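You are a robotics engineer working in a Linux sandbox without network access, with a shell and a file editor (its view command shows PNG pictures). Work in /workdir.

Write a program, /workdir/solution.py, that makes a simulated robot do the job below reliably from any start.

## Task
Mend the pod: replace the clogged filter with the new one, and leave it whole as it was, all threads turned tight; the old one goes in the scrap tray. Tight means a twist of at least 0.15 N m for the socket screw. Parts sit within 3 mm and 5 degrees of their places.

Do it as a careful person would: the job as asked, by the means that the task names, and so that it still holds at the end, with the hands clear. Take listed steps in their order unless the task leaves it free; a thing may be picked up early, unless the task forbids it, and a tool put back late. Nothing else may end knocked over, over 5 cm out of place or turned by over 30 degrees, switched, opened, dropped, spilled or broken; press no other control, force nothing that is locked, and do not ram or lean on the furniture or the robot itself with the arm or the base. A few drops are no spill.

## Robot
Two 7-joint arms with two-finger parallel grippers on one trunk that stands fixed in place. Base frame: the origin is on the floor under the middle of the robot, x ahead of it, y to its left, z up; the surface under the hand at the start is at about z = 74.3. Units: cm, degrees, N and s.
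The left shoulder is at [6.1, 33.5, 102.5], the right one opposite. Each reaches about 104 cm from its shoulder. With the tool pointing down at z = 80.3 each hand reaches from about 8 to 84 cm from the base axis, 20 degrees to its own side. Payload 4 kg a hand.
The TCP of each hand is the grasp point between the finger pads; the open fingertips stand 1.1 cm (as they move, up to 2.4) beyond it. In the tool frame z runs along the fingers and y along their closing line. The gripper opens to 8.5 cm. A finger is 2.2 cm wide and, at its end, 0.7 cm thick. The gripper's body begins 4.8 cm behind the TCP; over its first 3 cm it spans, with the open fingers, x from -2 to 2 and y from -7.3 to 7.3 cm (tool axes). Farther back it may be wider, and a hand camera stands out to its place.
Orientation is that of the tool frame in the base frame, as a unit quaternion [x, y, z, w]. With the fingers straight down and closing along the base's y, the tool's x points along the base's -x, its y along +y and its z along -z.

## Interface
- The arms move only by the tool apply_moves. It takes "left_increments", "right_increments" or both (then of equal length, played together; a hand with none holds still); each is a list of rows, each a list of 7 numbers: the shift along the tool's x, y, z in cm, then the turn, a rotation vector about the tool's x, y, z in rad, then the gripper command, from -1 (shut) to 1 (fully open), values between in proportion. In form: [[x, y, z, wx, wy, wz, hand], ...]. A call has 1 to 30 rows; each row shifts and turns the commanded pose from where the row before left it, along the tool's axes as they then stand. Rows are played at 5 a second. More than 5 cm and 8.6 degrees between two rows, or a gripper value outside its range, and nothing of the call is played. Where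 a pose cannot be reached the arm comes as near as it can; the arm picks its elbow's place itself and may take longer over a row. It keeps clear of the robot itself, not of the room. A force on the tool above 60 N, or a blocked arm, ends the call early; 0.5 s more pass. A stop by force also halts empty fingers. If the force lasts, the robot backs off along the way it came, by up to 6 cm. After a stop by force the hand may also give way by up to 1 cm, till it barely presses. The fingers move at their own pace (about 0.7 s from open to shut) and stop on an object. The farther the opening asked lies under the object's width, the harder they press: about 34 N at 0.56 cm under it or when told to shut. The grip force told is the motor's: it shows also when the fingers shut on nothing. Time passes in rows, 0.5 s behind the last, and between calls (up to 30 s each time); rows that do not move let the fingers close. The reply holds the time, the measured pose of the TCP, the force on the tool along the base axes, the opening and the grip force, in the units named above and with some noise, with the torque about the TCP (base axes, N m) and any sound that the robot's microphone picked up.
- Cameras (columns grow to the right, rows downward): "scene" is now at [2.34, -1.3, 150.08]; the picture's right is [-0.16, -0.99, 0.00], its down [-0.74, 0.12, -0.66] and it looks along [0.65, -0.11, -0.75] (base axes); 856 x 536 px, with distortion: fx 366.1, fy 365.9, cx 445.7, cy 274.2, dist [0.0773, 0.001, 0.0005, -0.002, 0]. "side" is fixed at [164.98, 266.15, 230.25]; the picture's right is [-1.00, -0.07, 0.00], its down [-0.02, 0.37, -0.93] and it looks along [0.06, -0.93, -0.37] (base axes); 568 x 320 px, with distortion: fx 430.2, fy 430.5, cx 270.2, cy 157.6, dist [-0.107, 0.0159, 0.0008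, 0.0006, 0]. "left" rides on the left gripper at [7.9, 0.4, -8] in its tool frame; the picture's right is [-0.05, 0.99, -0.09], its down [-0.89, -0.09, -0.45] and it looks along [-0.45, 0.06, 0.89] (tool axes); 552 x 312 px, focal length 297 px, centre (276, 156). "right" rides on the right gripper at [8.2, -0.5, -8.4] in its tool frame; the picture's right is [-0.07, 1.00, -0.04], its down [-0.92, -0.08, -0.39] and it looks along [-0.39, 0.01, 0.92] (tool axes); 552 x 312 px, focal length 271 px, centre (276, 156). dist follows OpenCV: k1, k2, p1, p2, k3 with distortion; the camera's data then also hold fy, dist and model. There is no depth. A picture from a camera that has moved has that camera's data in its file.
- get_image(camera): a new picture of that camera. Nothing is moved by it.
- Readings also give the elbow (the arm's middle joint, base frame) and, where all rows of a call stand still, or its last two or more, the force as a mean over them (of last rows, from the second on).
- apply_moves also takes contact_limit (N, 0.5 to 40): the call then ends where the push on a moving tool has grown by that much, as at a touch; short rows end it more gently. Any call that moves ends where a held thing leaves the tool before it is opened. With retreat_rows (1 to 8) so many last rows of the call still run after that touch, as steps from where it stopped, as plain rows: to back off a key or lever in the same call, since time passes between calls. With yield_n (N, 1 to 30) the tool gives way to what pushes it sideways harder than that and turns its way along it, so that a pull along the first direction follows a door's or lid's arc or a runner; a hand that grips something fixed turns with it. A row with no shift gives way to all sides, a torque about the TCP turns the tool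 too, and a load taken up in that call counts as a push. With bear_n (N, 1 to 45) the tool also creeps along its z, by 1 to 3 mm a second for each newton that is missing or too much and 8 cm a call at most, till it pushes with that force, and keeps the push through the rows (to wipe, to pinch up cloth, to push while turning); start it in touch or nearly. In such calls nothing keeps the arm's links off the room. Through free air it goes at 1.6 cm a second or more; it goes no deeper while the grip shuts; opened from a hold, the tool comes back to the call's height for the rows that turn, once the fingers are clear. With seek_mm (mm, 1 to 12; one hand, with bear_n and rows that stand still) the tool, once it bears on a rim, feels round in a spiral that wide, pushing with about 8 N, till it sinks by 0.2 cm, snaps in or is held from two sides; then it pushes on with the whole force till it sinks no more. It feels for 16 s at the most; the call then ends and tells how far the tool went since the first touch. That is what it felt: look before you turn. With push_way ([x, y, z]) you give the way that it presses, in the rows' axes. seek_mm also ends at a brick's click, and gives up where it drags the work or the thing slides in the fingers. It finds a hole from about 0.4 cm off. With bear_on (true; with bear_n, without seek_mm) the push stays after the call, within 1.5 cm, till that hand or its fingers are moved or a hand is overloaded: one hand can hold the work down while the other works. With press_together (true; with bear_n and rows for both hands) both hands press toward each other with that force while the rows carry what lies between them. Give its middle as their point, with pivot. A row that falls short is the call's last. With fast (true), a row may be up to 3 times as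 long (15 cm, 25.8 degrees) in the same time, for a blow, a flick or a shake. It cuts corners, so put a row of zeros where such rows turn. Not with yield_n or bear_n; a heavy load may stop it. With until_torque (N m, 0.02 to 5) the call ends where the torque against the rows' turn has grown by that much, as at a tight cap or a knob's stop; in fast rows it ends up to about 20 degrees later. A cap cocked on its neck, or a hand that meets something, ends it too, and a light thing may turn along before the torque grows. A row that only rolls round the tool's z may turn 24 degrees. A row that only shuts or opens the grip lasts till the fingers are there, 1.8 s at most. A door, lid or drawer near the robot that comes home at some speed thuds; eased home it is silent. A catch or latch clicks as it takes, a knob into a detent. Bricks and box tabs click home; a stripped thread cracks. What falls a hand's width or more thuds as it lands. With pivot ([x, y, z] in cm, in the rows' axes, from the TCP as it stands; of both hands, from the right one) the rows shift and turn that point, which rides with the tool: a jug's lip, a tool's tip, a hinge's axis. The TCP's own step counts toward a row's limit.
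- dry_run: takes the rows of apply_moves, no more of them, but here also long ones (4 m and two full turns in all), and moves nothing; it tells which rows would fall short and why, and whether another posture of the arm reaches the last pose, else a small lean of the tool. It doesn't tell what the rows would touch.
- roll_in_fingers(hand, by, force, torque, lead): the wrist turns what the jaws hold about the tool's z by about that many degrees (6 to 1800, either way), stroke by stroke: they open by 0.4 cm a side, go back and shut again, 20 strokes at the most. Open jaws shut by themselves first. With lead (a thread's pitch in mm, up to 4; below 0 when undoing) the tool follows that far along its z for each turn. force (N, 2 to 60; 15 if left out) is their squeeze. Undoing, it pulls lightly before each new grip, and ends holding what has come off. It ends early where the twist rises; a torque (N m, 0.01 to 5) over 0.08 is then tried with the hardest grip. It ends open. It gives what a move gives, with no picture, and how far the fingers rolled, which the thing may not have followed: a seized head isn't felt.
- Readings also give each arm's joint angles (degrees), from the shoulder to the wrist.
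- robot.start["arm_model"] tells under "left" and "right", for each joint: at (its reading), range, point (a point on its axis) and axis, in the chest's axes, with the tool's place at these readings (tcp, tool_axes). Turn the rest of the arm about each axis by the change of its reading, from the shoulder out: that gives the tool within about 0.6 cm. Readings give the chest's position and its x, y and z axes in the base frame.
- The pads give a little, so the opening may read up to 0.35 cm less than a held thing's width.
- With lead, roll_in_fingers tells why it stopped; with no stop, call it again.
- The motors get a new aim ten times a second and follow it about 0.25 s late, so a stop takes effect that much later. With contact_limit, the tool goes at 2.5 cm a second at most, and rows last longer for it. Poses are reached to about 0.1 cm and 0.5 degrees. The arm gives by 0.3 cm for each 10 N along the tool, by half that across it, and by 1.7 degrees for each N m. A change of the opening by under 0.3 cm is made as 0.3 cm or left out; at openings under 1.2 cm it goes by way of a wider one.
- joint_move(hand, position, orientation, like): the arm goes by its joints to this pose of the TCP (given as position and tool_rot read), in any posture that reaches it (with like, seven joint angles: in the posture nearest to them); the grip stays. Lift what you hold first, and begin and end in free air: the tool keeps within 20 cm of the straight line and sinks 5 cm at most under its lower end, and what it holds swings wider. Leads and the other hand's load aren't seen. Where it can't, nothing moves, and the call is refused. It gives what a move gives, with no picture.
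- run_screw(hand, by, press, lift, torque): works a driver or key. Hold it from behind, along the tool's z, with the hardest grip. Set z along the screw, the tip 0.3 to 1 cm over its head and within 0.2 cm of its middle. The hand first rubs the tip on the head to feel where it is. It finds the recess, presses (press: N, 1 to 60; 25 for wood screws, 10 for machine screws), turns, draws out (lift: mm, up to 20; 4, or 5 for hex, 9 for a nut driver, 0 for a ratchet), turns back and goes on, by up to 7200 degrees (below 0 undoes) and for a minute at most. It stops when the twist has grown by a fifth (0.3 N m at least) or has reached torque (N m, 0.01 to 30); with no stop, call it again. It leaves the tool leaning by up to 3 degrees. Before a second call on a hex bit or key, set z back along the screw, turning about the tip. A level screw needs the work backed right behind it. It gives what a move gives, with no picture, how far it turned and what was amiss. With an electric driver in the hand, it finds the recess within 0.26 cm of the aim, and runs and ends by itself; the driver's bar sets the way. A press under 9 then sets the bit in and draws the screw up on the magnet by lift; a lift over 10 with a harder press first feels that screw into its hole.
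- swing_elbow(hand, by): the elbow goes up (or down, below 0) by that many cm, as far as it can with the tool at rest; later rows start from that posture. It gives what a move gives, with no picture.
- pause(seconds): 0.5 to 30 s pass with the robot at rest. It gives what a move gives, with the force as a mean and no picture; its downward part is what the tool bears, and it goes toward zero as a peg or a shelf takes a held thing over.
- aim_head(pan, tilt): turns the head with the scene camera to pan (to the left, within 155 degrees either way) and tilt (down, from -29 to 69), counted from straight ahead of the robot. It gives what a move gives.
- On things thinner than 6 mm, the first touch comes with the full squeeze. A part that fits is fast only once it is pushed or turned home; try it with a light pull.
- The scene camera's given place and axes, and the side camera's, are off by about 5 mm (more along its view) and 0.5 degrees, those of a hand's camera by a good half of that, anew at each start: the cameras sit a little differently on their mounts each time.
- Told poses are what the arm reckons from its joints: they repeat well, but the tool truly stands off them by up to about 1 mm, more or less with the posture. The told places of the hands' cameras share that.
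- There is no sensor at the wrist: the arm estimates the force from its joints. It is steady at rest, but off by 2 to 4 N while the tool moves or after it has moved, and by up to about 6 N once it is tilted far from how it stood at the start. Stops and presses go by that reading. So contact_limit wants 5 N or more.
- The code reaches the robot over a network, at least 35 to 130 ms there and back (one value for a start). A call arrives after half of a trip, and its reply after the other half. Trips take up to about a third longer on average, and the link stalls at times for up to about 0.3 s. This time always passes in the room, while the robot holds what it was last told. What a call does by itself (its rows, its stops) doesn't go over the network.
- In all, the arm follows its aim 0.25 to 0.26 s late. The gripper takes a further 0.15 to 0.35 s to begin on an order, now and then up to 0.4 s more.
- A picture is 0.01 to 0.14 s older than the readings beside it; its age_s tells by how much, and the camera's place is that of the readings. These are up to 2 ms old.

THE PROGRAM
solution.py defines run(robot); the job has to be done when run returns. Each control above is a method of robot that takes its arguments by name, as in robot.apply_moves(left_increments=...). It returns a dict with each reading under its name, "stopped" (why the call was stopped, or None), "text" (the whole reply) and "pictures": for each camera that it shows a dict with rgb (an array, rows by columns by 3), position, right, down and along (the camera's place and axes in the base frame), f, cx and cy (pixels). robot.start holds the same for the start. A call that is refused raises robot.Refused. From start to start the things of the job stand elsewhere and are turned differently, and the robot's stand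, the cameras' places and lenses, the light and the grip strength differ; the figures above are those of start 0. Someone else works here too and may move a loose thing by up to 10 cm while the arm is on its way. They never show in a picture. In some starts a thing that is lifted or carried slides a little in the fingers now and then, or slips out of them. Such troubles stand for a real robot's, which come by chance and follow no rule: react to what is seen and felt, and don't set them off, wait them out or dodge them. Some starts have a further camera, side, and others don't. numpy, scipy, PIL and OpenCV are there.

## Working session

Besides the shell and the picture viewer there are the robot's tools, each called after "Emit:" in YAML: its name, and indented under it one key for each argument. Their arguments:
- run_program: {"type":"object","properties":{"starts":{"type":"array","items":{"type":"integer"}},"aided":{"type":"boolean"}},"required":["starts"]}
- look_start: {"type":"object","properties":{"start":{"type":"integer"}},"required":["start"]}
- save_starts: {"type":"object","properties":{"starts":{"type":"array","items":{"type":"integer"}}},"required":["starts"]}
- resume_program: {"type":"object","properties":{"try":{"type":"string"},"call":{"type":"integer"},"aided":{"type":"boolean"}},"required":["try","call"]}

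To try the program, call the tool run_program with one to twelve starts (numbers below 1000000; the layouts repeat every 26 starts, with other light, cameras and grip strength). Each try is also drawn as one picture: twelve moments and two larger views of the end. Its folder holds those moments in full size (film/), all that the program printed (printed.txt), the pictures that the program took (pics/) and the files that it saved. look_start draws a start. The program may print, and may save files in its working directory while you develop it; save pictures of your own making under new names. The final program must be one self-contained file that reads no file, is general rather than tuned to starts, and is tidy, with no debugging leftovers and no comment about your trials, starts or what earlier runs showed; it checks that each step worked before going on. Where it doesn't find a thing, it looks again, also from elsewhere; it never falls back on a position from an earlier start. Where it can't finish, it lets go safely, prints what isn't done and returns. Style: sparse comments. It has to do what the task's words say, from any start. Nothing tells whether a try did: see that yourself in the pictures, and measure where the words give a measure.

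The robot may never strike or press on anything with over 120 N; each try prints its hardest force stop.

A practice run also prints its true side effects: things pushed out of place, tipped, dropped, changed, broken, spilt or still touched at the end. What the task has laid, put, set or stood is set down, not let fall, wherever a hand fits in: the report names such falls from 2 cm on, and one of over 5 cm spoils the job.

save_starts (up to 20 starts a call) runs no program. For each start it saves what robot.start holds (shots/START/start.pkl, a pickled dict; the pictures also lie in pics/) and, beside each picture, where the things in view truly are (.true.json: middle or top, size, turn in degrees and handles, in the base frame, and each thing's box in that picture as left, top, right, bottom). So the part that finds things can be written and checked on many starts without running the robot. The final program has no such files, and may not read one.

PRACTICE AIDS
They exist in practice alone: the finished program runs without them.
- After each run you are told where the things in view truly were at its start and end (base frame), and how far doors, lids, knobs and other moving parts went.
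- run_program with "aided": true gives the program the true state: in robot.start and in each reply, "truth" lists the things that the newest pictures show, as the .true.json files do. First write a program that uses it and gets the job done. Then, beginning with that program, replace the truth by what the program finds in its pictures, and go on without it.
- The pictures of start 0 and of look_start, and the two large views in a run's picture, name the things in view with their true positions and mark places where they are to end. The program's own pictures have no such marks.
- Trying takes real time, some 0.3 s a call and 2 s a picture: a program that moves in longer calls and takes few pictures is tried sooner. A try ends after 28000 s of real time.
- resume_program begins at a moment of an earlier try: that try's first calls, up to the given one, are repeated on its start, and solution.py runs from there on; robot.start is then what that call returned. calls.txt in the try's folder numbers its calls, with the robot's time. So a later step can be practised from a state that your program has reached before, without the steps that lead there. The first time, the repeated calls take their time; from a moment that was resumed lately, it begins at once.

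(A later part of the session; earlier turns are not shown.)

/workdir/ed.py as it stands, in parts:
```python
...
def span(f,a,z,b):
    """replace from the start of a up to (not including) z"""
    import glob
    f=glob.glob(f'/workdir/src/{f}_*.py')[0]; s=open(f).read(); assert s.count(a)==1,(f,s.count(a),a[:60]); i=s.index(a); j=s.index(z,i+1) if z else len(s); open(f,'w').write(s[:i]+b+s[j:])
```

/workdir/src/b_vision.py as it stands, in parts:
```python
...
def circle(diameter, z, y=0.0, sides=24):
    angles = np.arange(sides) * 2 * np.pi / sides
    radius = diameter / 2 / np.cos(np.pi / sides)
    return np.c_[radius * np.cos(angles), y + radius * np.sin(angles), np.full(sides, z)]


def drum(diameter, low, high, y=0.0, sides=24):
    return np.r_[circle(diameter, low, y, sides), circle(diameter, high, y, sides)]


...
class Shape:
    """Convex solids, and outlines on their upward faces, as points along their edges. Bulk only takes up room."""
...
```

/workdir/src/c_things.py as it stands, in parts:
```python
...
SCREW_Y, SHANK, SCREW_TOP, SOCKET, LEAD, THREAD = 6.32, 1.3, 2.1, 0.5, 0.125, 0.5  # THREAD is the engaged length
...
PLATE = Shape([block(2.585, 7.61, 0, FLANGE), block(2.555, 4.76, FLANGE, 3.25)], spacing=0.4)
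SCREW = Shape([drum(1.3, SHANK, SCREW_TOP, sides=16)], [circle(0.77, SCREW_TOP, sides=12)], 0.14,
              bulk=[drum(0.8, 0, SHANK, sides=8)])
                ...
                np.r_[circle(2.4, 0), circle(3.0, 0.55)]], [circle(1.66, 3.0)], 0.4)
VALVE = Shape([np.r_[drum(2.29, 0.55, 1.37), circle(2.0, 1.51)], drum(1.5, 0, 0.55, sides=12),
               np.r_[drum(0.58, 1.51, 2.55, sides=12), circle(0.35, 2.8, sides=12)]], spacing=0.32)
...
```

```bash
cd /workdir && cat src/f_handling.py
```

```text
from e_bench import *
# ---------------------------------------------------------------- finding, taking and putting down

BACK = shift(z=-3.5)  # from a grip to where the fingers are clear of the thing


def cheapest(options, surcharge):
    """The best of the (cost, *choice) options, or None. The slow surcharge is reckoned only where it can matter."""
    least, best = np.inf, None
    for cost, *choice in sorted(options, key=lambda option: option[0])[:1500]:
        if cost < least and (total := cost + surcharge(*choice)) < least:
            least, best = total, choice
    return best


class Handler:
    """Works with one arm while the other one rests or watches."""

    def __init__(self, robot):
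        self.link, self.bench = Link(robot), Bench()
        self.arms = [Arm(self.link, side) for side in ("left", "right")]
        self.arm = self.watcher = None
        self.failed = []

    def room(self, arm, pose):
        hand = gripper(max(arm.width, arm.opening))
        others = [(gripper(other.width), other.pose) for other in self.arms if other is not arm]
        room = min(self.bench.room(hand, pose, arm.held), gap(hand, pose, others))
        return min(room, self.bench.room(arm.held.shape, pose @ arm.hold, arm.held)) if arm.held else room

    def travel(self, arm, goal):
        """Goes to the pose in a line that is drawn in to the arm's reach and rises over what is in the way."""
        ends = []
        for pose in (arm.aim, goal):
            lean, bearing, twist = arm.attitude(pose)
            ends.append(np.r_[place_of(pose), lean, bearing + twist])
        change = ends[1] - ends[0]
        poses, lifts = [], []
        for state in np.linspace(*ends, int(max(norm(change[:3]) / 3, norm(change[3:]) / 8)) + 2):
            pose, lift = nudge(state[:6]) @ downward(state[6]), 0
            margin = min(2.0, *(0.4 + norm(state - end) / 4 for end in ends))
            while lift < 30 and self.room(arm, shift(z=lift) @ pose) < margin:
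                lift += 1
            poses.append(pose)
            lifts.append(lift)
        for i, pose in enumerate(poses):
            pose = shift(z=max(lift - 2 * max(0, abs(i - k) - 1) for k, lift in enumerate(lifts))) @ pose
            wrist = arm.wrist(pose)
            poses[i] = shift(*wrist * (1, 1, 0) * min(0, arm.reach / norm(wrist) - 1)) @ pose
        arm.move(poses + [goal], stride=4.5)

    def rest(self, arm):
        if arm:
            arm.opening = WIDE
            self.travel(arm, arm.home)

    def use(self, arm):
        """Makes this the working arm (or none)."""
        if arm is not self.arm:
            self.rest(self.arm)
            self.arm = arm

    def watch(self, point, sweep):
        """Aims the other hand's camera at the point from its own side, best along the working hand's closing line."""
        arm = next(other for other in self.arms if other is not self.arm)
        across = np.cross(Z, point - self.arm.shoulder)
        across *= np.sign(arm.shoulder[1]) / norm(across)
        options = []
        for heading, dip, roll, distance in product(range(-135, 136, 15), (15, 25, 35), AROUND, (24, 28, 32)):
            camera = upright(point, heading) @ turn(Y * (90 + dip)) @ turn(Z * roll) @ shift(0, 2.5, -distance)
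            pose = camera @ inv(arm.camera)
            if (arm.shoulder + arm.wrist(pose) - point) @ across > 16:
                aside = wrap(heading - yaw_of(self.arm.aim) - 90, 180)
                options.append((arm.strain(pose) / 2 + (aside / 30) ** 2 + (dip / 25) ** 2 + distance / 4, pose))
        swept = [(gripper(self.arm.width), pose) for pose in sweep]
        for cost, pose in sorted(options, key=lambda option: option[0]):
            if cost < np.inf and self.room(arm, pose) > 3 and gap(gripper(WIDE), pose, swept) > 3:
                note("watch", cost, arm.attitude(pose), (pose @ arm.camera)[:3, 2], self.arm.aim[:3, 1])  #DEV
                self.watcher = arm
                return self.travel(arm, pose)
        raise Mishap("there is no place to watch from")

    def gauge(self):
        """Corrects the hold of the key by the pictures of both hands. Returns how far that moves its tip."""
        arm, bench = self.arm, self.bench
        views = [self.watcher.view(), arm.view()]
        views[0].hands.append((gripper(arm.width), arm.pose))
        for view in views:
            bench.register(view)
        pads, was = arm.pads, arm.pose @ arm.hold
        sunk = np.arange(-1, 2.7, 0.06)[:, None] * -Z
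        guesses = sorted((views[0].slide(KEY, pads @ turn(Y * tilt) @ inv(pads) @ was, sunk, 1)
                          for tilt in np.arange(-15, 15.1, 0.5)), key=lambda guess: -guess[0])
        fits = [fit(views, KEY, guess, (0.2, 0.1, 0.3, 0, 2, 0), pads, 3) for _, guess in guesses[:5]]
        score, seen = best_of((np.mean([view.match(KEY, pose) for view in views]), pose) for pose in fits)
        note("gauge", [v.match(KEY, seen) for v in views], step_of(inv(was) @ seen)[[0, 1, 2, 4]], show=(views[0], bench.key, seen))  #DEV
        if views[0].match(KEY, seen) < SURE:
            raise Mishap("the key does not show in the fingers")
        arm.hold = inv(arm.pose) @ seen
        return norm(place_of(seen - was))

    def dismiss(self):
        self.rest(self.watcher)
        self.watcher = None

    def sight_pod(self, first):
        """Measures the pod's pose with the first arm, and with the second one how far the two disagree."""
        arm, bench, pod = self.arm, self.bench, self.bench.pod
        top = carry(pod.pose, 7.5 * Z)
        views = [self.look(top, 28)] + [self.look(top, 19, twists) for twists in ((-50, -30), (50, 30)) if first]
        arm.calibrate(views)
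        for view in views:
            view.screens = view.hands + bench.obstacles(but=pod)
        offsets = np.concatenate([grid(3, 0.2) + z * Z for z in (-1, 0, 1)]) if first else grid(0.6, 0.1)
        freedom = (1, 1, 1, 0, 0, 3) if first else (0.2, 0.2, 0.05, 0, 0, 0.3)
        pose = fit(views[:1], pod.shape, views[0].slide(pod.shape, pod.pose, offsets, 2)[1], freedom, reach=8)
        pose = fit(views, pod.shape, pose, freedom)
        note("pod", step_of(pose), [view.match(pod.shape, pose) for view in views], show=(views[-1], pod, pose))  #DEV
        if min(view.match(pod.shape, pose) for view in views) < SURE:
            raise Mishap("the pod does not show where it was seen")
        error = place_of(pose) - place_of(pod.pose)
        if first:
            pod.pose, bench.table = pose, pose[2, 3]
        else:
            arm.bias, arm.aim = arm.bias - error, shift(*-error) @ arm.aim

    def viewpoints(self, arm, point, distance, twists=(0,), sway=None):
        """Tool poses from which the camera sees the point, the easiest first; with sway, from that angle off plumb."""
        bearing = np.degrees(np.arctan2(*(point - arm.shoulder)[1::-1]))
        frame = shift(*point) @ turn(X * (sway or 0)) @ turn(Z * bearing)
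        options = []
        for lean, twist in product(range(0, 66, 5), twists):
            pose = frame @ turn(Y * -lean) @ downward(twist) @ shift(*-carry(arm.camera, (0, -2.5, distance)))
            options.append((arm.strain(pose) + (sway is not None) * ((lean - 22) / 6) ** 2, pose))
        return sorted(options, key=lambda option: option[0])

    def nearest_arm(self, point):
        return min(self.arms, key=lambda arm: self.viewpoints(arm, point, 28)[0][0] + 0.5 * (arm is not self.arm))

    def look(self, point, distance, twists=(0, -30, 30), sway=None):
        if not self.arm.held:
            self.arm.opening = WIDE
        for farther in (0, 2, 4, 8):
            for strain, pose in self.viewpoints(self.arm, point, distance + farther, twists, sway):
                if strain < np.inf and self.room(self.arm, pose) > 1.2:
                    self.travel(self.arm, pose)
                    return self.arm.view()
        raise Mishap("there is no place to look from")

    def overview(self, pan):
        self.use(None)
        self.link.call("aim_head", pan=float(pan), tilt=50)
        view, pod = self.link.view("scene"), self.bench.pod
        if pod.pose is not None:
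            plate = self.bench.plate.pose
            closed = plate is not None and moved(PLATE, plate, pod.pose @ shift(z=PLATE_SEAT)) < 0.5
            shape = CLOSED_POD if closed else BODY
            seen = fit([view], shape, view.slide(shape, pod.pose, grid(3.5, 0.2))[1], (1, 1, 0, 0, 0, 0), reach=2)
            view.camera = pod.pose @ inv(seen) @ view.camera
        return view

    def sightings(self, thing):
        """Points at which wide views seem to show the thing: near where it was, from the head, all over the table."""
        bench = self.bench

        def from_above(point):
            with suppress(Mishap):
                self.use(self.nearest_arm(point))
                if bench.spot(self.look(point, 34), thing):
                    return [place_of(thing.pose)]
            return []

        near = place_of(bench.pod.pose if thing.last_seen is None else thing.last_seen) * (1, 1, 0) + bench.table * Z
        yield from from_above(near)
        if bench.spot(self.overview(0.7 * near[1]), thing):
            thing.lose()
            yield from from_above(place_of(thing.last_seen))
        points = carry(bench.pod.pose, list(product((-18, 2, 14), (-36, -12, 12, 36), [0])))
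        for point in sorted(points, key=lambda point: norm(point - near)):
            yield from from_above(point)

    def inspect(self, thing, point):
        """Looks for the thing from close by and from three sides. Returns whether it is near the point."""
        thing.lose()
        point = np.r_[point[:2], self.bench.table + 3]
        self.use(self.nearest_arm(point))
        views = [self.look(point, 20 + thing.shape.size / 2, sway=sway) for sway in (-22, 0, 22)]
        return self.bench.locate(views, thing, point)

    def search(self, thing):
        """Finds a thing: where it was, where wide views show it on the table, or on the pod or the rack."""
        bench = self.bench
        last = [] if thing.last_seen is None else [carry(thing.last_seen, thing.shape.middle)]
        raised = carry(bench.pod.pose, [(0, y, 0) for y in (-8, 8, 26)])
        if thing.grips:
            found = any(self.inspect(thing, point) for point in chain(last, self.sightings(thing), raised))
        else:
            found = next(self.sightings(thing), None) is not None
        if not found:
            raise Stuck(f"the {thing.name} is nowhere to be seen")

    def expect(self, thing, slack):
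        """Checks with the hand's camera that the thing is where it should be."""
        was = thing.pose
        if not self.bench.follow(self.arm.view(), thing) or moved(thing.shape, was, thing.pose) > slack:
            thing.lose()
            raise Mishap(f"the {thing.name} is not where it should be")

    def strain(self, arm, pose):
        return (arm.strain(pose) + arm.strain(shift(z=2.5) @ pose) + arm.strain(pose @ BACK)) / 3

    def cramp(self, thing, pose, grip, slack=0.0):
        """How little room the fingers have at this pose, open and shut, and above it; infinite where they have none."""
        least = 0.45
        for width, z, margin in ((grip.width, 0, 0.08), (grip.opening + 0.3, 0, 0.1), (grip.opening, 0.4, 0.2),
                                 (grip.width, 1.2, 0.2), (grip.width, 2.2, 0.2)):
            room = self.bench.room(gripper(width), shift(z=z) @ pose, thing)
            if room < margin - slack:
                return np.inf
            least = min(least, room) if z else least
        return 12 * (0.45 - least)

    def plan(self, thing, stages):
        """The first of the stages (lists of goals) to which the thing can be taken, with the easiest arm and grip."""
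        takes = []
        for arm, grip in product(self.arms, thing.grips):
            cost = self.strain(arm, thing.pose @ grip.pose) + 0.6 * (arm is not self.arm) + 2 * self.failed.count(id(grip))
            if cost < np.inf and (cost := cost + self.cramp(thing, thing.pose @ grip.pose, grip)) < np.inf:
                takes.append((cost, arm, grip))
        for goals in stages:
            options = [(cost + self.strain(arm, goal @ grip.pose) + 0.5 * k / len(goals), arm, grip, goal)
                       for cost, arm, grip in takes for k, goal in enumerate(goals)]
            if best := cheapest(options, lambda _, grip, goal: self.cramp(thing, goal @ grip.pose, grip)):
                arm, grip, goal = best; note("plan", thing.name, arm.side, *[np.r_[norm(a[0]), a[2]] for a in (arm.attitude(thing.pose @ grip.pose), arm.attitude(goal @ grip.pose))], place_of(goal), tilt_of(thing.pose), tilt_of(goal), grip.width)  #DEV
                return *best[:2], goals
        thing.lose()
        raise Mishap(f"no hand can take the {thing.name} where it is")

    def held_view(self):
        view = self.arm.view()
        view.screens = view.hands + self.bench.obstacles(but=self.arm.held)
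        return view

    def check_hold(self):
        """Corrects the hold if the thing has sunk or swung between the pads. Returns whether it has."""
        arm, shape = self.arm, self.arm.held.shape
        if arm.held is self.bench.key and tilt_of(arm.held.pose) < 45:
            if self.watcher is None:
                self.watch(carry(arm.held.pose, 3 * Z), [shift(z=z) @ arm.aim for z in (-6, -3, 0)])
            return self.gauge() > 0.3
        view, pads, was = self.held_view(), arm.pads, arm.pose @ arm.seen_hold
        sunk = view.slide(shape, was, np.arange(0.2, 1.5, 0.05)[:, None] * -Z, 1)[1]
        offsets = grid(1.2, 0.1)[:, [0, 2, 1]] @ pads[:3, :3].T
        swung = sorted((view.slide(shape, pads @ turn(Y * tilt) @ inv(pads) @ was, offsets, 1)
                        for tilt in range(-45, 46, 5)), key=lambda guess: -guess[0])
        fits = [(odds, fit([view], shape, guess, (give, 0.04, give, 0, swing, 0), pads, 3)) for odds, guess, give, swing
                in [(0.17, was, 0.05, 0.5), (0.1, sunk, 0.1, 2)] + [(0, guess, 0.3, 5) for _, guess in swung[:4]]]
        _, seen = best_of((view.match(shape, pose) + odds, pose) for odds, pose in fits)
        slid = moved(shape, was, seen) > 0.12
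        note("SLID" if slid else "gauge", [view.match(shape, p) for _, p in fits], step_of(inv(pads) @ seen @ inv(was) @ pads)[[0, 2, 4]], show=(view, arm.held, seen))  #DEV
        if slid:
            arm.hold, arm.seen_hold = inv(arm.pose) @ seen @ inv(arm.seen_hold) @ arm.hold, inv(arm.pose) @ seen
            note("hold", truth=(arm.held, arm.pose @ arm.hold))  #DEV
        return slid

    def take(self, thing, arm, grip):
        self.use(arm)
        arm.opening = grip.opening
        self.travel(arm, thing.pose @ grip.pose @ BACK)
        self.expect(thing, 1.5)
        self.failed.append(id(grip))
        arm.move([thing.pose @ grip.pose @ BACK @ shift(z=0.8)])
        arm.creep(thing.pose @ grip.pose)
        self.expect(thing, 0.5)
        arm.move([thing.pose @ grip.pose])
        arm.set_fingers(grip.squeeze)
        if abs(arm.width - grip.width) > 0.35 or arm.read("gripper_force") < 8:
            arm.set_fingers(grip.opening)
            thing.lose()
            raise Mishap(f"the fingers did not close on the {thing.name}")
        self.failed.pop()
        arm.held, arm.grip = thing, grip
        arm.hold = nudge(step_of(inv(arm.pose) @ thing.pose @ grip.pose) * (1, 0, 1, 0, 1, 0)) @ inv(grip.pose)
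        seen = fit([self.held_view()], thing.shape, arm.pose @ arm.hold, (0.1, 0.05, 0.1, 0, 0.5, 0), arm.pads, 4)
        arm.seen_hold = inv(arm.pose) @ seen
        note("taken", arm.width, arm.read("gripper_force"), truth=(thing, arm.pose @ arm.hold))  #DEV
        thing.seats, start = [thing.pose], arm.aim
        lifted = shift(z=self.bench.clearing(thing, thing.pose) + 0.8) @ start
        for _ in range(3):
            with suppress(Resistance):
                return arm.creep(lifted, force=16)
        arm.lower(start, 0.3)
        self.release(thing.seats[0])
        raise Fast(f"the {thing.name} does not come away")

    def release(self, place):
        arm = self.arm
        arm.held.pose, arm.held = place, None
        arm.play([shift(z=0.2) @ arm.aim])
        arm.set_fingers(arm.grip.opening)
        arm.move([arm.aim @ BACK], stride=1.5)

    def put(self, goals):
        """Sets the held thing down at the easiest of the goals, lets go and checks that it has stayed there."""
        arm, thing, pecks = self.arm, self.arm.held, 0
        for _ in range(7):
            options = [(self.strain(arm, goal @ inv(arm.hold)) + 0.5 * k / len(goals), goal) for k, goal in enumerate(goals)]
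            best = cheapest(options, lambda goal: self.cramp(thing, goal @ inv(arm.hold), arm.grip, 0.15))
            if best is None:
                raise Mishap(f"the {thing.name} cannot be put there as it is held")
            goal = best[0]
            thing.seats[1:] = [goal]
            height = self.bench.clearing(thing, goal)
            self.travel(arm, shift(z=height + 1.2) @ goal @ inv(arm.hold))
            if self.check_hold():
                pecks = 0
            elif pecks > (30 if height > 0.8 else 0):
                break
            elif arm.lower(goal @ inv(arm.hold), height, slice(pecks, 2 * pecks + 5)):
                note("put", thing.name, place_of(thing.pose) - place_of(goal))  #DEV
                self.release(goal)
                self.dismiss()
                return self.expect(thing, 0.4) if tilt_of(goal) < 10 else thing.lose()
            else:
                pecks = 2 * pecks + 5
        raise Mishap(f"the {thing.name} did not go down into its place")

    def stopovers(self, thing, near):
        """Lists of places to leave the thing for a while, the most upright ones first."""
        if thing.berth is not None:
            yield thing.turned([thing.berth])
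            yield [thing.berth @ turn(Z * yaw) for yaw in AROUND]
        for rest in thing.rests[thing is self.bench.key:]:
            yield thing.turned(chain(*(self.bench.free_places(thing, rest, near + y * Y, 3) for y in (0, -12, 12))))

    def recover(self):
        """Backs away upward after a mishap, and sets down what is still held."""
        arm = self.arm
        if arm is None:
            return
        with suppress(Mishap):
            arm.creep(shift(z=2) @ arm.aim if arm.held else arm.aim @ BACK)
        with suppress(Mishap):
            self.dismiss()
        for places in self.stopovers(arm.held, place_of(arm.pose)) if arm.held else ():
            with suppress(Mishap):
                if arm.held:
                    self.put(places)
        if arm.held:
            self.let_go()

    def let_go(self):
        """Lowers the held thing, however it is held, until it touches down, and opens the fingers."""
        arm, thing = self.arm, self.arm.held
        with suppress(Mishap):
            for place in self.bench.free_places(thing, thing.rests[-1], place_of(arm.pose), 1):
                lowest = carry(thing.pose, thing.shape.corners)[:, 2].min()
                self.travel(arm, shift(*(place - thing.pose)[:2, 3], self.bench.table + 3 - lowest) @ arm.aim)
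        with suppress(Mishap):
            arm.creep(shift(z=self.bench.table - arm.aim[2, 3]) @ arm.aim)
        if arm.held:
            arm.held = None
            thing.lose()
        arm.set_fingers(arm.grip.opening)
        arm.play([arm.aim @ BACK], stride=1.5)

    def persist(self, step, *arguments, tries=10):
        for _ in range(tries):
            try:
                return step(*arguments)
            except Mishap as mishap:
                print(f"Trying again: {mishap}.")
                last = mishap
                self.recover()
        raise Stuck(last)

    def bring(self, thing, *choices):
        """Takes the thing to a place of the first choice within reach, if need be by way of stopovers."""
        goals = [thing.turned(places) for places in choices]
        for _ in range(6):
            if thing.pose is None:
                self.search(thing)
            between = np.array([52, np.clip(thing.pose[1, 3], -8, 8), self.bench.table])
            arm, grip, stage = self.plan(thing, chain(goals, self.stopovers(thing, between)))
            self.take(thing, arm, grip)
            self.put(stage)
            if any(stage is places for places in goals):
                return
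        raise Mishap(f"the {thing.name} cannot be brought to its place")
```

```bash
cd /workdir && cat src/g_job.py src/z_dev.py inject.py build.py; cat t3.py
```

```text
from f_handling import *
# ---------------------------------------------------------------- the screws

PLAY = 4  # of the key in a socket, to either side
TIGHT = 0.5  # N m: well over the 0.15 asked for, so that the twist stands clear of the reading's noise
CLEAR = -1.6
UNDO, TIGHTEN = 1, -1


class Thread:
    """A screw's place in the pod, and how the held key drives it there. Depths are the key's, under the head's top."""

    def __init__(self, handler, screw, side):
        self.handler, self.screw, self.side = handler, screw, side
        self.turns, self.tight = 0.0, False  # turns out from tight
        self.start = self.end = self.flats = None
        self.offset = np.zeros(3)

    def seat_at(self, rise):
        return self.handler.bench.pod.pose @ shift(0, self.side * SCREW_Y, PLATE_SEAT - THREAD + rise)

    @property
    def mouth(self):
        return self.seat_at(THREAD)

    @property
    def rise(self):
        return np.clip(self.turns * LEAD, 0, THREAD)

    @property
    def top(self):
        return carry(self.seat_at(self.rise), SCREW_TOP * Z)

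    @property
    def depth(self):
        return self.top[2] + self.offset[2] - self.handler.bench.key.pose[2, 3]

    def key_at(self, depth, yaw, aside=0.0):
        return upright(self.top + self.offset + aside - depth * Z, yaw) @ inv(self.handler.arm.hold)

    def arc(self, depth, start, end, aside=0.0, step=8.35):
        return [self.key_at(depth, yaw, aside) for yaw in np.linspace(start, end, int(abs(end - start) / step) + 2)[1:]]

    def sweep(self, arm, hold):
        """Cost and ends of the best range of the key's yaw, a multiple of 60, in which the arm can work here."""
        strains = [arm.strain(upright(carry(self.mouth, (SCREW_TOP - CLEAR) * Z), yaw) @ inv(hold))
                   for yaw in range(0, 360, 10)] * 2
        return min((max(strains[k:k + span // 10 + 2]) + 600 / span, 10 * k + 5, 10 * k + 5 + span)
                   for span in (240, 180, 120, 60) for k in range(36))

    def approach(self, way):
        """Brings the key over the screw and the other hand's camera beside it, and feels the key's height."""
        handler, arm = self.handler, self.handler.arm
        cost, *ends = self.sweep(arm, inv(arm.grip.pose))
        if cost == np.inf:
            raise Mishap("the key cannot be turned as it is held")
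        self.start, self.end = ends[::way]
        self.offset = np.zeros(3)
        handler.travel(arm, self.key_at(CLEAR, self.start))
        handler.watch(self.top + 5 * Z, self.arc(CLEAR, ends[0] - 30, ends[1] + 10, step=20))
        self.gauge()
        beside = -1.7 * handler.bench.pod.pose[:3, 0]
        arm.move([self.key_at(-0.6, self.start, beside)])
        self.offset[2] = arm.feel(self.key_at(SCREW_TOP - SHANK + self.rise, self.start, beside))
        arm.move([self.key_at(CLEAR, self.start)])
        if self.gauge() > 0.25:
            self.offset[2] = 0

    def gauge(self):
        arm, slid = self.handler.arm, self.handler.gauge()
        change = arm.grip.pose @ arm.hold
        if change[2, 3] < -1 or tilt_of(change) > 6:
            raise Mishap("the key has shifted in the fingers")
        return slid

    def rub(self, yaw, angle, radius, aside):
        """Rubs the key on the head in a growing spiral while it turns by that angle, then presses it down."""
        poses = [self.key_at(0.3, yaw + angle * k / 24 + PLAY * np.sin(1.3 * k),
                             aside + radius * k / 24 * np.array([np.cos(0.9 * k), np.sin(0.9 * k), 0])) for k in range(25)]
        self.handler.arm.play(poses + [self.key_at(SOCKET + 0.05, yaw + angle, aside)], stride=0.5, until_torque=1.0)

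    @property
    def seated(self):
        return self.depth > 0.6 * SOCKET

    def seat(self, way):
        """Gets the key into the socket, at the angle of its flats if that is known. Returns the key's yaw."""
        arm = self.handler.arm
        tries = [(self.flats, aside) for aside in sunflower(3, 0.1) if self.flats is not None]
        for flats, aside in tries + [(None, aside) for aside in sunflower(20, 0.075)]:
            yaw = self.start if flats is None else self.start + way * (((flats - self.start) * way + 2) % 60 - 2)
            self.swing(self.key_at(CLEAR, yaw, aside))
            self.gauge()
            arm.move([self.key_at(-0.3, yaw, aside)])
            arm.play([self.key_at(SOCKET + 0.05, yaw, aside)], stride=0.5)
            first = self.depth  #DEV
            if not self.seated:
                angle, radius = (60 * way, 0.25) if flats is None else (0, 0.4)
                self.rub(yaw, angle, radius, aside)
                yaw += angle
            note("peck", flats is None, first, self.depth, aside[:2], self.offset)  #DEV
            if self.seated:
                self.offset[:2] += 0.7 * (self.handler.bench.key.pose[:2, 3] - self.top[:2] - self.offset[:2])
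                return yaw
            self.draw_out(yaw)
        raise Mishap("the key does not go into the socket")

    def swing(self, pose):
        """Turns the lifted key about its shaft to that pose, by the way that the wrist allows."""
        arm = self.handler.arm
        angle = arm.attitude(pose)[2] - arm.attitude(arm.aim)[2]
        angle += wrap(yaw_of(pose @ arm.hold) - yaw_of(arm.aim @ arm.hold) - angle)
        tip = place_of(pose @ arm.hold)
        arm.move([turn_about(tip, Z * back) @ pose for back in np.linspace(-angle, 0, int(abs(angle) / 15) + 2)[1:]],
                 swing=16, stride=8, fast=True)

    def draw_out(self, yaw):
        for twist in (0, 5, -5, 10, -10):
            self.handler.arm.play([self.key_at(self.depth, yaw + twist), self.key_at(CLEAR, yaw + twist)], stride=0.7)
            if self.depth < CLEAR + 0.4:
                return
        raise Mishap("the key jams in the socket")

    def finish_stroke(self, start, end):
        self.flats, self.turns = end, self.turns + (end - start) / 360
        self.screw.pose = self.seat_at(self.rise)
        self.draw_out(end)

    @property
    def free(self):
        return self.turns > THREAD / LEAD + 0.02

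    def undo(self):
        """Turns the screw just out of its thread, for a loose one can jam. It stays standing in the plate."""
        self.approach(UNDO)
        while not self.free:
            yaw = self.seat(UNDO)
            end = min(self.end, yaw + 360 * (THREAD / LEAD - self.turns) + 20)
            if not self.handler.arm.play(self.arc(SOCKET, yaw, end + PLAY), until_torque=2.0):
                raise Mishap("the key could not be turned")
            note("stroke", self.depth, self.turns, self.handler.arm.read("contact_force"), self.handler.arm.read("ft_torque"))  #DEV
            self.finish_stroke(yaw, end)

    def wind(self, yaw):
        """One stroke that tightens, in small steps. Returns whether the screw held against the key."""
        arm = self.handler.arm
        idle = [arm.read("ft_torque")[2]]
        for step in np.array_split(np.arange(self.end - PLAY, yaw, 8)[::-1], (yaw - self.end + 20) // 16):
            arm.play([self.key_at(SOCKET + 0.2, angle) for angle in step])
            loaded = arm.read("ft_torque")[2]
            if loaded - np.clip(np.median(idle), -0.3, 0.2) > TIGHT:
                arm.play([self.key_at(SOCKET + 0.2, step[-1] + PLAY + 2)])
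                note("eased", loaded, arm.read("ft_torque")[2], idle, self.depth, self.turns + (step[-1] - yaw) / 360)  #DEV
                if loaded - arm.read("ft_torque")[2] > TIGHT - 0.15:
                    self.turns = (self.rise + SOCKET - self.depth) / LEAD
                    self.draw_out(step[-1] + PLAY + 2)
                    return True
            idle.append(loaded)
        note("wind", self.depth, self.turns, min(idle), max(idle))  #DEV
        self.finish_stroke(yaw, self.end)
        return False

    def tighten(self):
        """Turns the screw in until it holds against the key, by whose height its head must then be down."""
        self.approach(TIGHTEN)
        while not self.wind(self.seat(TIGHTEN)):
            if self.turns < -3:
                raise Stuck("a screw does not take hold")
        if self.rise > THREAD / 2:
            raise Mishap("a screw holds before its head is down")
        self.tight, self.screw.pose = True, self.seat_at(0)


# ---------------------------------------------------------------- the job

class Job:
    def __init__(self, robot):
        self.handler = Handler(robot)
        self.bench = self.handler.bench
        self.threads = [Thread(self.handler, screw, side) for screw, side in zip(self.bench.screws, (1, -1))]

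    def on_pod(self, z):
        return self.bench.pod.pose @ shift(z=z)

    def find_pod(self):
        handler, bench = self.handler, self.bench
        for arm in handler.arms:
            arm.unfold()
        bench.pod.lose()
        if not any(bench.spot(handler.overview(pan), bench.pod) for pan in (8, -20, 35)):
            raise Stuck("the pod is nowhere to be seen")
        nearest = handler.nearest_arm(place_of(bench.pod.pose))
        for arm in sorted(handler.arms, key=lambda arm: arm is not nearest):
            handler.use(arm)
            handler.sight_pod(arm is nearest)
        bench.pod.shape = BODY
        for thing, z in ((bench.old, FILTER_SEAT), (bench.valve, VALVE_SEAT), (bench.plate, PLATE_SEAT)):
            thing.pose = self.on_pod(z)
        for thread in self.threads:
            thread.screw.pose = thread.seat_at(0)

    def find_things(self):
        handler, bench = self.handler, self.bench
        view = handler.overview(0.7 * bench.pod.pose[1, 3])
        for thing in (bench.key, bench.rack, bench.tray):
            bench.spot(view, thing)
        bench.survey(view)
        bench.spot(view, bench.new)
        bench.new.lose()
        for thing in (bench.rack, bench.tray, bench.new):
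            if thing.pose is None:
                handler.search(thing)

    def find_berths(self):
        """Measures the rack, the key's hole in it and the spare holes, in which the screws can wait."""
        handler, rack, key = self.handler, self.bench.rack, self.bench.key
        if rack.pose is None:
            handler.search(rack)
        handler.use(handler.nearest_arm(place_of(rack.pose)))
        for distance, slack in ((26, 3), (19, 0.5)):
            handler.look(carry(rack.pose, RACK_TOP * Z), distance)
            handler.expect(rack, slack)
            holes = [rack.pose @ shift(0, y, KEY_FLOOR) for y in RACK_HOLES]
            if key.pose is None:
                key.seats = [hole @ turn(Z * yaw) for hole in holes for yaw in range(-90, 90, 15)]
                handler.inspect(key, place_of(rack.pose)) or handler.search(key)
            holes.sort(key=lambda hole: norm(place_of(hole - key.pose)))
            key.pose = upright(place_of(holes[0]), yaw_of(key.pose))
        handler.expect(key, 1)
        key.berth = upright(place_of(holes[0]), yaw_of(key.pose))
        for screw, hole in zip(self.bench.screws, holes[1:]):
            screw.berth = hole @ shift(z=SCREW_FLOOR - KEY_FLOOR)

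    def take_key(self, threads):
        handler, key = self.handler, self.bench.key
        cost, arm, grip = min(((handler.strain(arm, shift(z=2) @ key.pose @ grip.pose)
                                + sum(thread.sweep(arm, inv(grip.pose))[0] for thread in threads), arm, grip)
                               for arm, grip in product(handler.arms, DRIVING_GRIPS)), key=lambda option: option[0])
        if cost == np.inf:
            raise Stuck("no arm reaches both the key and the screws")
        note("key plan", cost, arm.attitude(key.pose @ grip.pose))  #DEV
        handler.take(key, arm, grip)

    def drive(self, threads, action):
        handler, key = self.handler, self.bench.key
        if key.pose is None:
            handler.search(key)
        if moved(KEY, key.pose, key.berth) > 1:
            handler.bring(key, [key.berth], [key.berth @ turn(Z * 180)])
            key.pose = key.berth
        if threads:
            self.take_key(threads)
            for thread in threads:
                action(thread)
                handler.dismiss()
            handler.put([key.berth])

    def on_table(self, thing):
        return self.bench.free_places(thing, np.eye(4), place_of(self.bench.pod.pose))

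    def undo_screws(self):
        self.drive([thread for thread in self.threads if not thread.free], Thread.undo)

    def take_out_screw(self, thread):
        self.undo_screws()
        try:
            self.handler.bring(thread.screw, [thread.screw.berth], self.on_table(thread.screw))
        except Fast:
            thread.turns -= 0.5
            raise

    def set_aside(self, thing):
        self.handler.bring(thing, self.on_table(thing))

    def scrap(self):
        """Looks whether the clogged filter is in the tray, and puts it there if not."""
        handler, tray, old = self.handler, self.bench.tray, self.bench.old
        for _ in range(3):
            tray.lose()
            handler.search(tray)
            if old.pose is None:
                handler.search(old)
            if (abs(carry(inv(tray.pose) @ old.pose, FILTER.middle)) < tray.shape.corners.max(0) - (1, 1, 0)).all():
                handler.look(place_of(old.pose), 24)
                return handler.expect(old, 1)
            handler.bring(old, [tray.pose @ shift(z=TRAY_FLOOR)])
        raise Mishap("the clogged filter is not in the tray")

    def fit_in(self, thing, z):
        self.handler.bring(thing, [self.on_pod(z)])

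    def put_in_screw(self, thread):
        self.handler.bring(thread.screw, [thread.mouth])
        thread.turns, thread.flats = THREAD / LEAD, None

    def tighten_screws(self):
        self.drive([thread for thread in self.threads if not thread.tight], Thread.tighten)

    def steps(self):
        bench = self.bench
        return [("find the pod", self.find_pod),
                ("find the tray and the new filter", self.find_things),
                ("find the key", self.find_berths),
                ("undo the screws", self.undo_screws),
                ("take out the first screw", self.take_out_screw, self.threads[0]),
                ("take out the second screw", self.take_out_screw, self.threads[1]),
                ("take off the suction plate", self.set_aside, bench.plate),
                ("take off the touch valve", self.set_aside, bench.valve),
                ("put the clogged filter in the scrap tray", self.scrap),
                ("fit the new filter", self.fit_in, bench.new, FILTER_SEAT),
                ("fit the touch valve", self.fit_in, bench.valve, VALVE_SEAT),
                ("fit the suction plate", self.fit_in, bench.plate, PLATE_SEAT),
                ("put in the first screw", self.put_in_screw, self.threads[0]),
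                ("put in the second screw", self.put_in_screw, self.threads[1]),
                ("tighten the screws and put the key back", self.tighten_screws)]


def run(robot):
    robot = dev_start(robot)  #DEV
    job = Job(robot)
    steps = job.steps()
    try:
        while steps:
            note("STEP", steps[0][0], job=job)  #DEV
            job.handler.persist(*steps[0][1:])
            del steps[0]
        print("The pod is mended.")
    except (Stuck, robot.Refused) as reason:
        print(f"Stopped: {reason}. Not done: {'; '.join(step[0] for step in steps)}.")
        with suppress(Stuck, robot.Refused):
            job.handler.recover()
    with suppress(Mishap, robot.Refused):
        job.handler.use(None)
    dev_end(job)  #DEV
import pickle, sys, time, builtins
np.set_printoptions(suppress=True, precision=2, linewidth=200)
D = dict(robot=None, log=None, t=0, n=0, truth=[], shot=0)
def fmt(a):
    if isinstance(a, (float, np.floating)): return f"{a:.2f}"
    if isinstance(a, (list, tuple)): return "[" + " ".join(map(fmt, a)) + "]"
    if isinstance(a, np.ndarray): return fmt(a.tolist())
    return str(a)
class Spy:
    def __init__(s, r): s.r = r; s.start = r.start; s.Refused = r.Refused
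    def __getattr__(s, k):
        if k.startswith('__'): raise AttributeError(k)
        def f(**kw):
            out = getattr(s.r, k)(**kw); D['n'] += 1; D['t'] = out.get('t', D['t'])
            if k == 'get_image':
                D['truth'] = out.get('truth') or []
                builtins.print(D['n'], D['t'], *[f"| {t['name'].split()[-2][:3]}{t['name'].split()[-1][:3]} {fmt(t['centre'])} y{t['yaw']} t{t.get('tilt')}" for t in D['truth'] if 'centre' in t], file=D['tru'])
            return out
        return f
    def __getstate__(s): return {}
def dev_start(robot):
    D['log'] = open('log.txt', 'w', buffering=1); D['trace'] = open('trace.txt', 'w', buffering=1); D['tru'] = open('truth.txt', 'w', buffering=1); D['t0'] = time.process_time()
    return Spy(robot)
def dev_end(job): print('t', D['t'], 'calls', D['n'], 'cpu', round(time.process_time() - D['t0']))
def print(*a):
    builtins.print(*a)
    if D['log']: builtins.print('PRINT', D['n'], *a, file=D['log'])
MID = {'hex key': 5.7, 'suction plate': 1.65, 'touch valve': 1.4, 'clogged filter': 1.5, 'new filter': 1.5, 'socket screw': 1.05, 'scrap tray': 1.5, 'pod': 7.85}
def versus(thing, pose):
    if pose is None or thing.name not in MID: return ''
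    c = carry(pose, MID[thing.name] * Z); name = 'suction plate' if thing.name == 'pod' else thing.name
    T = [t for t in D['truth'] if t['name'].endswith(name) and 'centre' in t]
    if not T: return f' at {fmt(c)} tilt {tilt_of(pose):.1f}'
    t = min(T, key=lambda t: norm(c - t['centre']))
    return f" ERR {fmt(c - t['centre'])} yaw {yaw_of(pose):.1f}/{t['yaw'] + 90} tilt {tilt_of(pose):.1f}/{t['tilt']}"
def packed(view):
    v = copy(view); v.image = None; v.grains = {}; v.rgb = cv2.imencode('.png', view.rgb)[1]
    plain = lambda L: [(sh.__dict__, p) for sh, p in L]
    v.screens, v.hands = plain(view.screens), plain(view.hands)
    return v.__dict__
def note(*a, show=None, truth=None, job=None, views=(), bench=None, point=None):
    s = ' '.join(map(fmt, a))
    if show:
        view, thing, pose = show; s += versus(thing, pose)
        if D['log']:
            D['shot'] += 1; s += f" #{D['shot']}"
            more = dict(views=[packed(v) for v in views], point=point, table=bench.table, index=bench.things.index(thing), things=[(t.shape and t.shape.__dict__, t.pose, t.last_seen, t.seats, t.berth) for t in bench.things]) if bench else {}
            pickle.dump(dict(view=packed(view), name=thing.name, shape=thing.shape.__dict__, pose=pose, was=thing.pose, truth=D['truth'], text=s, **more), open(f"s{D['shot']:03}.pkl", 'wb'))
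    if truth: s += versus(*truth)
    builtins.print(D['n'], D['t'], s, file=D['log'] or sys.stdout)
def trace(arm, options):
    r = arm.link.reply
    ex = [x for x in r['text'].split('\n') if not x.startswith(('t:', 'left_', 'right_', 'chest', 'head', 'left joints', 'right joints', 'stops so far'))]
    builtins.print(D['n'], D['t'], sys._getframe(2).f_code.co_name, sys._getframe(3).f_code.co_name, arm.side[0], fmt(place_of(arm.pose)), 'd', fmt(place_of(arm.pose) - place_of(arm.aim)), fmt(turn_of(arm.pose @ inv(arm.aim))), 'F', arm.read('contact_force'), arm.read('ft_torque')[2], 'w', arm.read('gripper_width'), arm.read('gripper_force'), [round(q) for q in arm.read('joint angles')], ex or '', file=D['trace'])
    if ex: note('reply', sys._getframe(2).f_code.co_name, [x[:150] for x in ex])
INJ = dict(rng=None, left=None, step=None, done=set(), p={'hex key': .4, 'socket screw': .3, 'suction plate': .5, 'touch valve': .5, 'new filter': .6, 'clogged filter': .6})
_call, _take, _persist = Link.call, Handler.take, Handler.persist
def persist(self, *a, **k):
    if INJ['rng'] is None: INJ['rng'] = np.random.default_rng(int(abs(sum(self.link.reply['left_position'])) * 1000))
    INJ['fresh'] = True; INJ['h'] = self
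    return _persist(self, *a, **k)
def take(self, thing, arm, grip):
    INJ['left'] = None
    if INJ['fresh'] and INJ['rng'].random() < INJ['p'][thing.name]: INJ['left'] = int(INJ['rng'].integers(3, 24 if thing.name == 'hex key' else 17))
    INJ['fresh'] = False
    return _take(self, thing, arm, grip)
def call(self, control, **a):
    arm = INJ.get('h') and INJ['h'].arm
    key = arm and f'{arm.side}_increments'
    if arm and arm.held and INJ['left'] is not None and key in a:
        rows = a[key]; k = INJ['left']
        if k < len(rows):
            INJ['left'] = None; shut = rows[0][6]; wide = min(1, 2 * (arm.grip.width + 0.9) / WIDE - 1)
            tail = (rows[k:k + 2] + [[0] * 7] * 3)[:4]
            _call(self, control, **{key: (rows[:k] + [r[:6] + [wide] for r in tail])[:30]})
            _call(self, control, **{key: [[0] * 6 + [shut]] * 2})
            note('INJECT', arm.held.name, sys._getframe(2).f_code.co_name, carry(inv(INJ['h'].bench.pod.pose), place_of(arm.pose @ arm.hold)), arm.width)
            self.reply = dict(self.reply, stopped='left the tool' if arm.width < arm.grip.width - 0.3 else 'injected')
            return
        INJ['left'] -= len(rows)
    _call(self, control, **a)
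Link.call, Handler.take, Handler.persist = call, take, persist
import glob,re,sys
final='final' in sys.argv
out=''
for f in sorted(glob.glob('/workdir/src/[a-h]_*.py')):
    s=re.sub(r'^from [a-h]_\w+ import \*\n','',open(f).read(),flags=re.M)
    out+=('\n\n' if out else '')+s
if final: out=''.join(l for l in out.splitlines(True) if '#DEV' not in l)
else:
    out+='\n\n'+open('/workdir/src/z_dev.py').read()
    for a in sys.argv[1:]: out+='\n'+open(a).read()
open('/workdir/solution.py','w').write(out)
print(len(out.splitlines()),'lines')
import sys,pickle,time; sys.path.insert(0,'src')
from f_handling import *
import f_handling as F
np.set_printoptions(precision=2,suppress=True)
class R: start=pickle.load(open('shots/1/start.pkl','rb'))
L={}
def nt(*a,**k):
    fr=sys._getframe(1).f_locals; L['goal']=fr['goal']; L['grip']=fr['grip']
    print(f"{a[2][0]}{a[3][0]:.0f}>{a[4][0]:.0f}:t{a[7]:.0f}",end=' ')
F.note=nt
PODS=((69.9,-2.7,-10),(70.6,-9.2,-8),(71.5,-12,-12),(72,3,0),(71,13.7,10),(68,16.4,14.7),(72,10,15),(71.2,26.5,14),(64,23,9),(72,30,15),(72,28,-10))
def make(x,y,yaw):
    h=Handler(R); b=h.bench; b.pod.pose=P=upright((x,y,74.3),yaw); b.pod.shape=BODY; b.plate.pose=P@shift(z=6.2); b.rack.pose=P@shift(-.5,26); b.key.berth=b.key.pose=b.rack.pose@shift(0,4.5,.6)
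    b.overview=View(R.start['pictures']['scene']); b.bare=np.ones((2000,2000),np.uint8)
    b.leaflet.pose=P@shift(13); b.leaflet.shape=Shape([np.array([(x, y, z) for x, z in ((0, 0), (19, 0), (17, 28)) for y in (-20,20)])])
    for s,hy in zip(b.screws,(-1,-5)): s.berth=b.rack.pose@shift(0,hy,SCREW_FLOOR)
    return h,b,P
if __name__=='__main__':
  if sys.argv[1]=='nom':
    for pod in PODS[:7]:
        h,b,P=make(*pod); print(pod,end=': '); t0=time.process_time()
        def go(t,places):
            was=t.pose
            try: h.plan(t,[t.turned(places)]); print(f"c{max(h.cramp(t,p@L['grip'].pose,L['grip']) for p in (was,L['goal'])):.1f}",end='|'); t.pose=L['goal']
            except Mishap: print('NONE',end=' | '); t.pose=places[0]
        for s,side in zip(b.screws,(1,-1)): s.pose=P@shift(0,side*6.32,6.2)
        b.valve.pose=P@shift(z=VALVE_SEAT); b.old.pose=P@shift(z=FILTER_SEAT)
        for s in b.screws: go(s,[s.berth])
        for t in (): go(t,b.free_places(t,np.eye(4),place_of(P)))
        b.plate.pose=P@shift(z=6.2)
        for s,side in zip(b.screws,(1,-1)): go(s,[P@shift(0,side*6.32,6.2)])
        print(round(time.process_time()-t0))
  else:
    rng=np.random.default_rng(int(sys.argv[3]) if sys.argv[3:] else 0)
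    for k in range(int(sys.argv[2])):
        pod=PODS[rng.integers(9)]; h,b,P=make(*pod); name=sys.argv[1]; t0=time.process_time()
        t=b.screws[0] if name=='screw' else getattr(b,name)
        if name in('valve','new'): b.plate.pose=P@shift(-13)
        if name=='valve': b.new.pose=P@shift(z=FILTER_SEAT)
        goal=dict(screw=P@shift(0,6.32,6.2),key=b.key.berth,plate=P@shift(z=6.2),valve=P@shift(z=VALVE_SEAT),new=P@shift(z=FILTER_SEAT))[name]
        rests=[r for r in t.rests[1:] if round(tilt_of(r)) not in(42,112,125)]
        while 1:
            xy=rng.uniform((-14,-18),(8,36)); yaw=rng.uniform(-180,180); rest=rests[0 if rng.random()<.4 else rng.integers(len(rests))]; pose=P@upright((*xy,0),yaw)@rest
            if gap(t.shape,pose,b.obstacles(t))>0.5: break
        t.pose=pose; print(pod,xy.round(),round(yaw),'t',round(tilt_of(pose)),'gap %.1f'%gap(t.shape,pose,b.obstacles(t)),end=': '); goals=t.turned([goal])
        for _ in range(6):
            between = np.array([52, np.clip(t.pose[1, 3], -8, 8), b.table])
            try: arm,grip,stage=h.plan(t,chain([goals],h.stopovers(t,between)))
            except Mishap: print('NONE',end=' '); break
            t.last_seen=L['goal']; t.found_at(L['goal'])
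            tl=round(tilt_of(t.pose))
            if tl in (42,112,125): t.found_at(upright((*place_of(t.pose)[:2],b.table),yaw_of(P))@next(r for r in t.rests if round(tilt_of(r))=={42:0,112:90,125:78}[tl]))
            if stage is goals: break
        else: print('LOOP',end=' ')
        print(round(time.process_time()-t0))
```

```bash
cd /workdir && cp -r src src_v5 && cat ed.py lv.py pk.sh inj.sh && ls && ls runs* | tail -5 2>/dev/null; df -h . | tail -1
```

```text
def sub(f,a,b):
    import glob
    f=glob.glob(f'/workdir/src/{f}_*.py')[0]; s=open(f).read(); assert s.count(a)==1,(f,s.count(a),a[:60]); open(f,'w').write(s.replace(a,b))
def span(f,a,z,b):
    """replace from the start of a up to (not including) z"""
    import glob
    f=glob.glob(f'/workdir/src/{f}_*.py')[0]; s=open(f).read(); assert s.count(a)==1,(f,s.count(a),a[:60]); i=s.index(a); j=s.index(z,i+1) if z else len(s); open(f,'w').write(s[:i]+b+s[j:])
"""lv.py run:start n ... : overlay saved multi-view searches (re=1 runs locate anew)"""
import sys,time; sys.path.insert(0,'/workdir/src')
from sv import *
import e_bench as E
from e_bench import *
def unpack(d):
    v=View.__new__(View); v.__dict__.update(d); v.rgb=cv2.imdecode(v.rgb,1); v.image=cv2.GaussianBlur(v.rgb.astype(np.float32),(0,0),0.7); v.grains={}
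    v.screens=[(mk(s),p) for s,p in v.screens]; v.hands=[(mk(s),p) for s,p in v.hands]; return v
def loadloc(f):
    D=pickle.load(open(f,'rb')); b=Bench(); b.table=D['table']
    for t,(sh,pose,last,seats,berth) in zip(b.things,D['things']):
        if t in (b.leaflet,b.tray): t.shape=sh and mk(sh)
        t.pose,t.last_seen,t.seats,t.berth=pose,last,seats,berth
    b.pod.shape=BODY
    return D,b,b.things[D['index']],[unpack(v) for v in D['views']]
MID = {'hex key': 5.7, 'suction plate': 1.65, 'touch valve': 1.4, 'clogged filter': 1.5, 'new filter': 1.5, 'socket screw': 1.05}
def err(D,t,pose):
    T=[x for x in D['truth'] if x['name'].endswith(t.name) and 'centre' in x]
    if pose is None: return 'none'
    c=carry(pose,MID[t.name]*Z)
    if not T: return f'at {c.round(1)} tilt {tilt_of(pose):.0f}'
    x=min(T,key=lambda x:norm(c-x['centre'])); return f"err {norm(c-x['centre']):.2f} tilt {tilt_of(pose):.0f}/{x['tilt']}"
def redo(D,b,t,views):
    L={}; E.note=lambda *a,**k: L.update(a=a,pose=k['show'][2])
    for v in views: v.screens=[]
    t0=time.process_time(); ok=b.locate(views,t,D['point'])
    return L['pose'],f"{'ok' if ok else 'NO'} {np.array(L['a'][-1]).round(2)} {err(D,t,L['pose'])} {time.process_time()-t0:.0f}s"
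if __name__=='__main__':
    o=dict(s='1',c='3',crop='',re='',v='012',o='1'); ims=[]
    for a in sys.argv[1:]:
        if '=' in a: k,v=a.split('='); o[k]=v
    crop=tuple(map(int,o['crop'].split('x'))) if o['crop'] else None
    for a in sys.argv[1:]:
        if ':' in a: d=rundir(a); tag=a
        elif '=' not in a:
            D,b,t,views=loadloc(f'{d}/s{int(a):03}.pkl'); pose=D['pose']
            if o['re']: pose,txt=redo(D,b,t,views); print(tag,a,txt)
            for k in o['v']: ims.append(draw(views[int(k)],[(t.shape,pose)],float(o['s']),crop,f'{tag}#{a}'))
    sheet(ims,min(int(o['c']),len(ims)))
#!/bin/bash
for d in /workdir/runs/$(printf %03d $1)_*; do echo -n "${d##*start}: "; awk '$3=="peck"{n++} $3=="stroke"||$3=="wind"{printf "%s", (n>9?"("n")":n); n=0} $3=="eased"{printf "%dE ",n;n=0} $3=="SLID"{printf "s"} $3=="watch"{printf " w"} $3=="rim"{printf "r"} $1=="PRINT"{printf "[!%d] ",$2;n=0} $3=="taken"{printf " %s%d:",($4<1.6?"S":$4<2.25?"K":$4<2.6?"V":$4<4?"F":"P"),$5}' $d/log.txt; echo; done
#!/bin/bash
for d in /workdir/runs/$(printf %03d $1)_*; do echo "== ${d##*start}"; awk '$3=="INJECT"{printf "%s %s %s %s %s: ",$1,$5,$7,$8,$9; f=1} f&&$3=="locate"{s=$0; sub(/.*\] ERR/,"ERR",s); sub(/.*\] at/,"at",s); match($0,/[0-9.]+\] (ERR|at)/); print substr($0,RSTART,4), s; f=0}' $d/log.txt | sed -E 's/([^0-9])0\.([0-9])/\1.\2/g; s/yaw [^ ]+ //'; done
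build.py
d_col.py
d_parts.py
d_parts2.py
d_pod.py
dev.py
df.py
ed.py
inj.sh
inject.py
lg.sh
lib0.py
lib1.py
lv.py
mont.py
pics
pk.sh
pq.py
runs
shots
sl.py
slides.py
so.py
solution.py
src
src_v1
src_v2
src_v3
src_v4
src_v5
start0
sv.py
t1.py
t2.py
t3.py
t4.py
t5.py
t6.py
t7.py
t8.py
t9.py
t_find.py
tc.sh
tr.py
tu.sh
xb.sh
xl.py
xo.sh
xt.py
034_start35
034_start38
034_start39
034_start40
034_start41
/dev/vda        252G  6.9G   75G   9% /
```

```bash
cd /workdir && cat > e1.py <<'EOF'
from ed import *
span('c','SCREW = Shape','VALVE = Shape','''SCREW = Shape([drum(1.3, SHANK, SCREW_TOP, sides=16), drum(0.78, 0, SHANK, sides=12)],
              [circle(0.77, SCREW_TOP, sides=12)], 0.14)
FILTER = Shape([drum(2.9, 0.4, 2.28), np.r_[drum(3.0, 2.28, 2.86), circle(2.72, 3.0)],
                np.r_[circle(2.72, 0), drum(3.0, 0.14, 0.4)]], [circle(1.66, 3.0)], 0.4)
''')
EOF
sed -n 1,12p t9.py | head -30; python3 lv.py 34:27 60 34:40 64 34:32 100 34:35 61 s=3 crop=300x260 c=6
```

```text
import sys; sys.path.insert(0,'src')
from sv import *
from e_bench import *
import collections
R=collections.defaultdict(list)
for d in sorted(glob.glob('runs/03[34]_*')):
    table=None; seen=set()
    for f in sorted(glob.glob(d+'/s*.pkl')):
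        D=pickle.load(open(f,'rb')); w=D['text'].split()[0]
        if w=='pod': table=D['pose'][2,3]; P=D['pose']
        if table is None or w not in('spot','follow','pod'): continue
        scene=not D['view']['hands']; k=(D['name'],scene,w)
```

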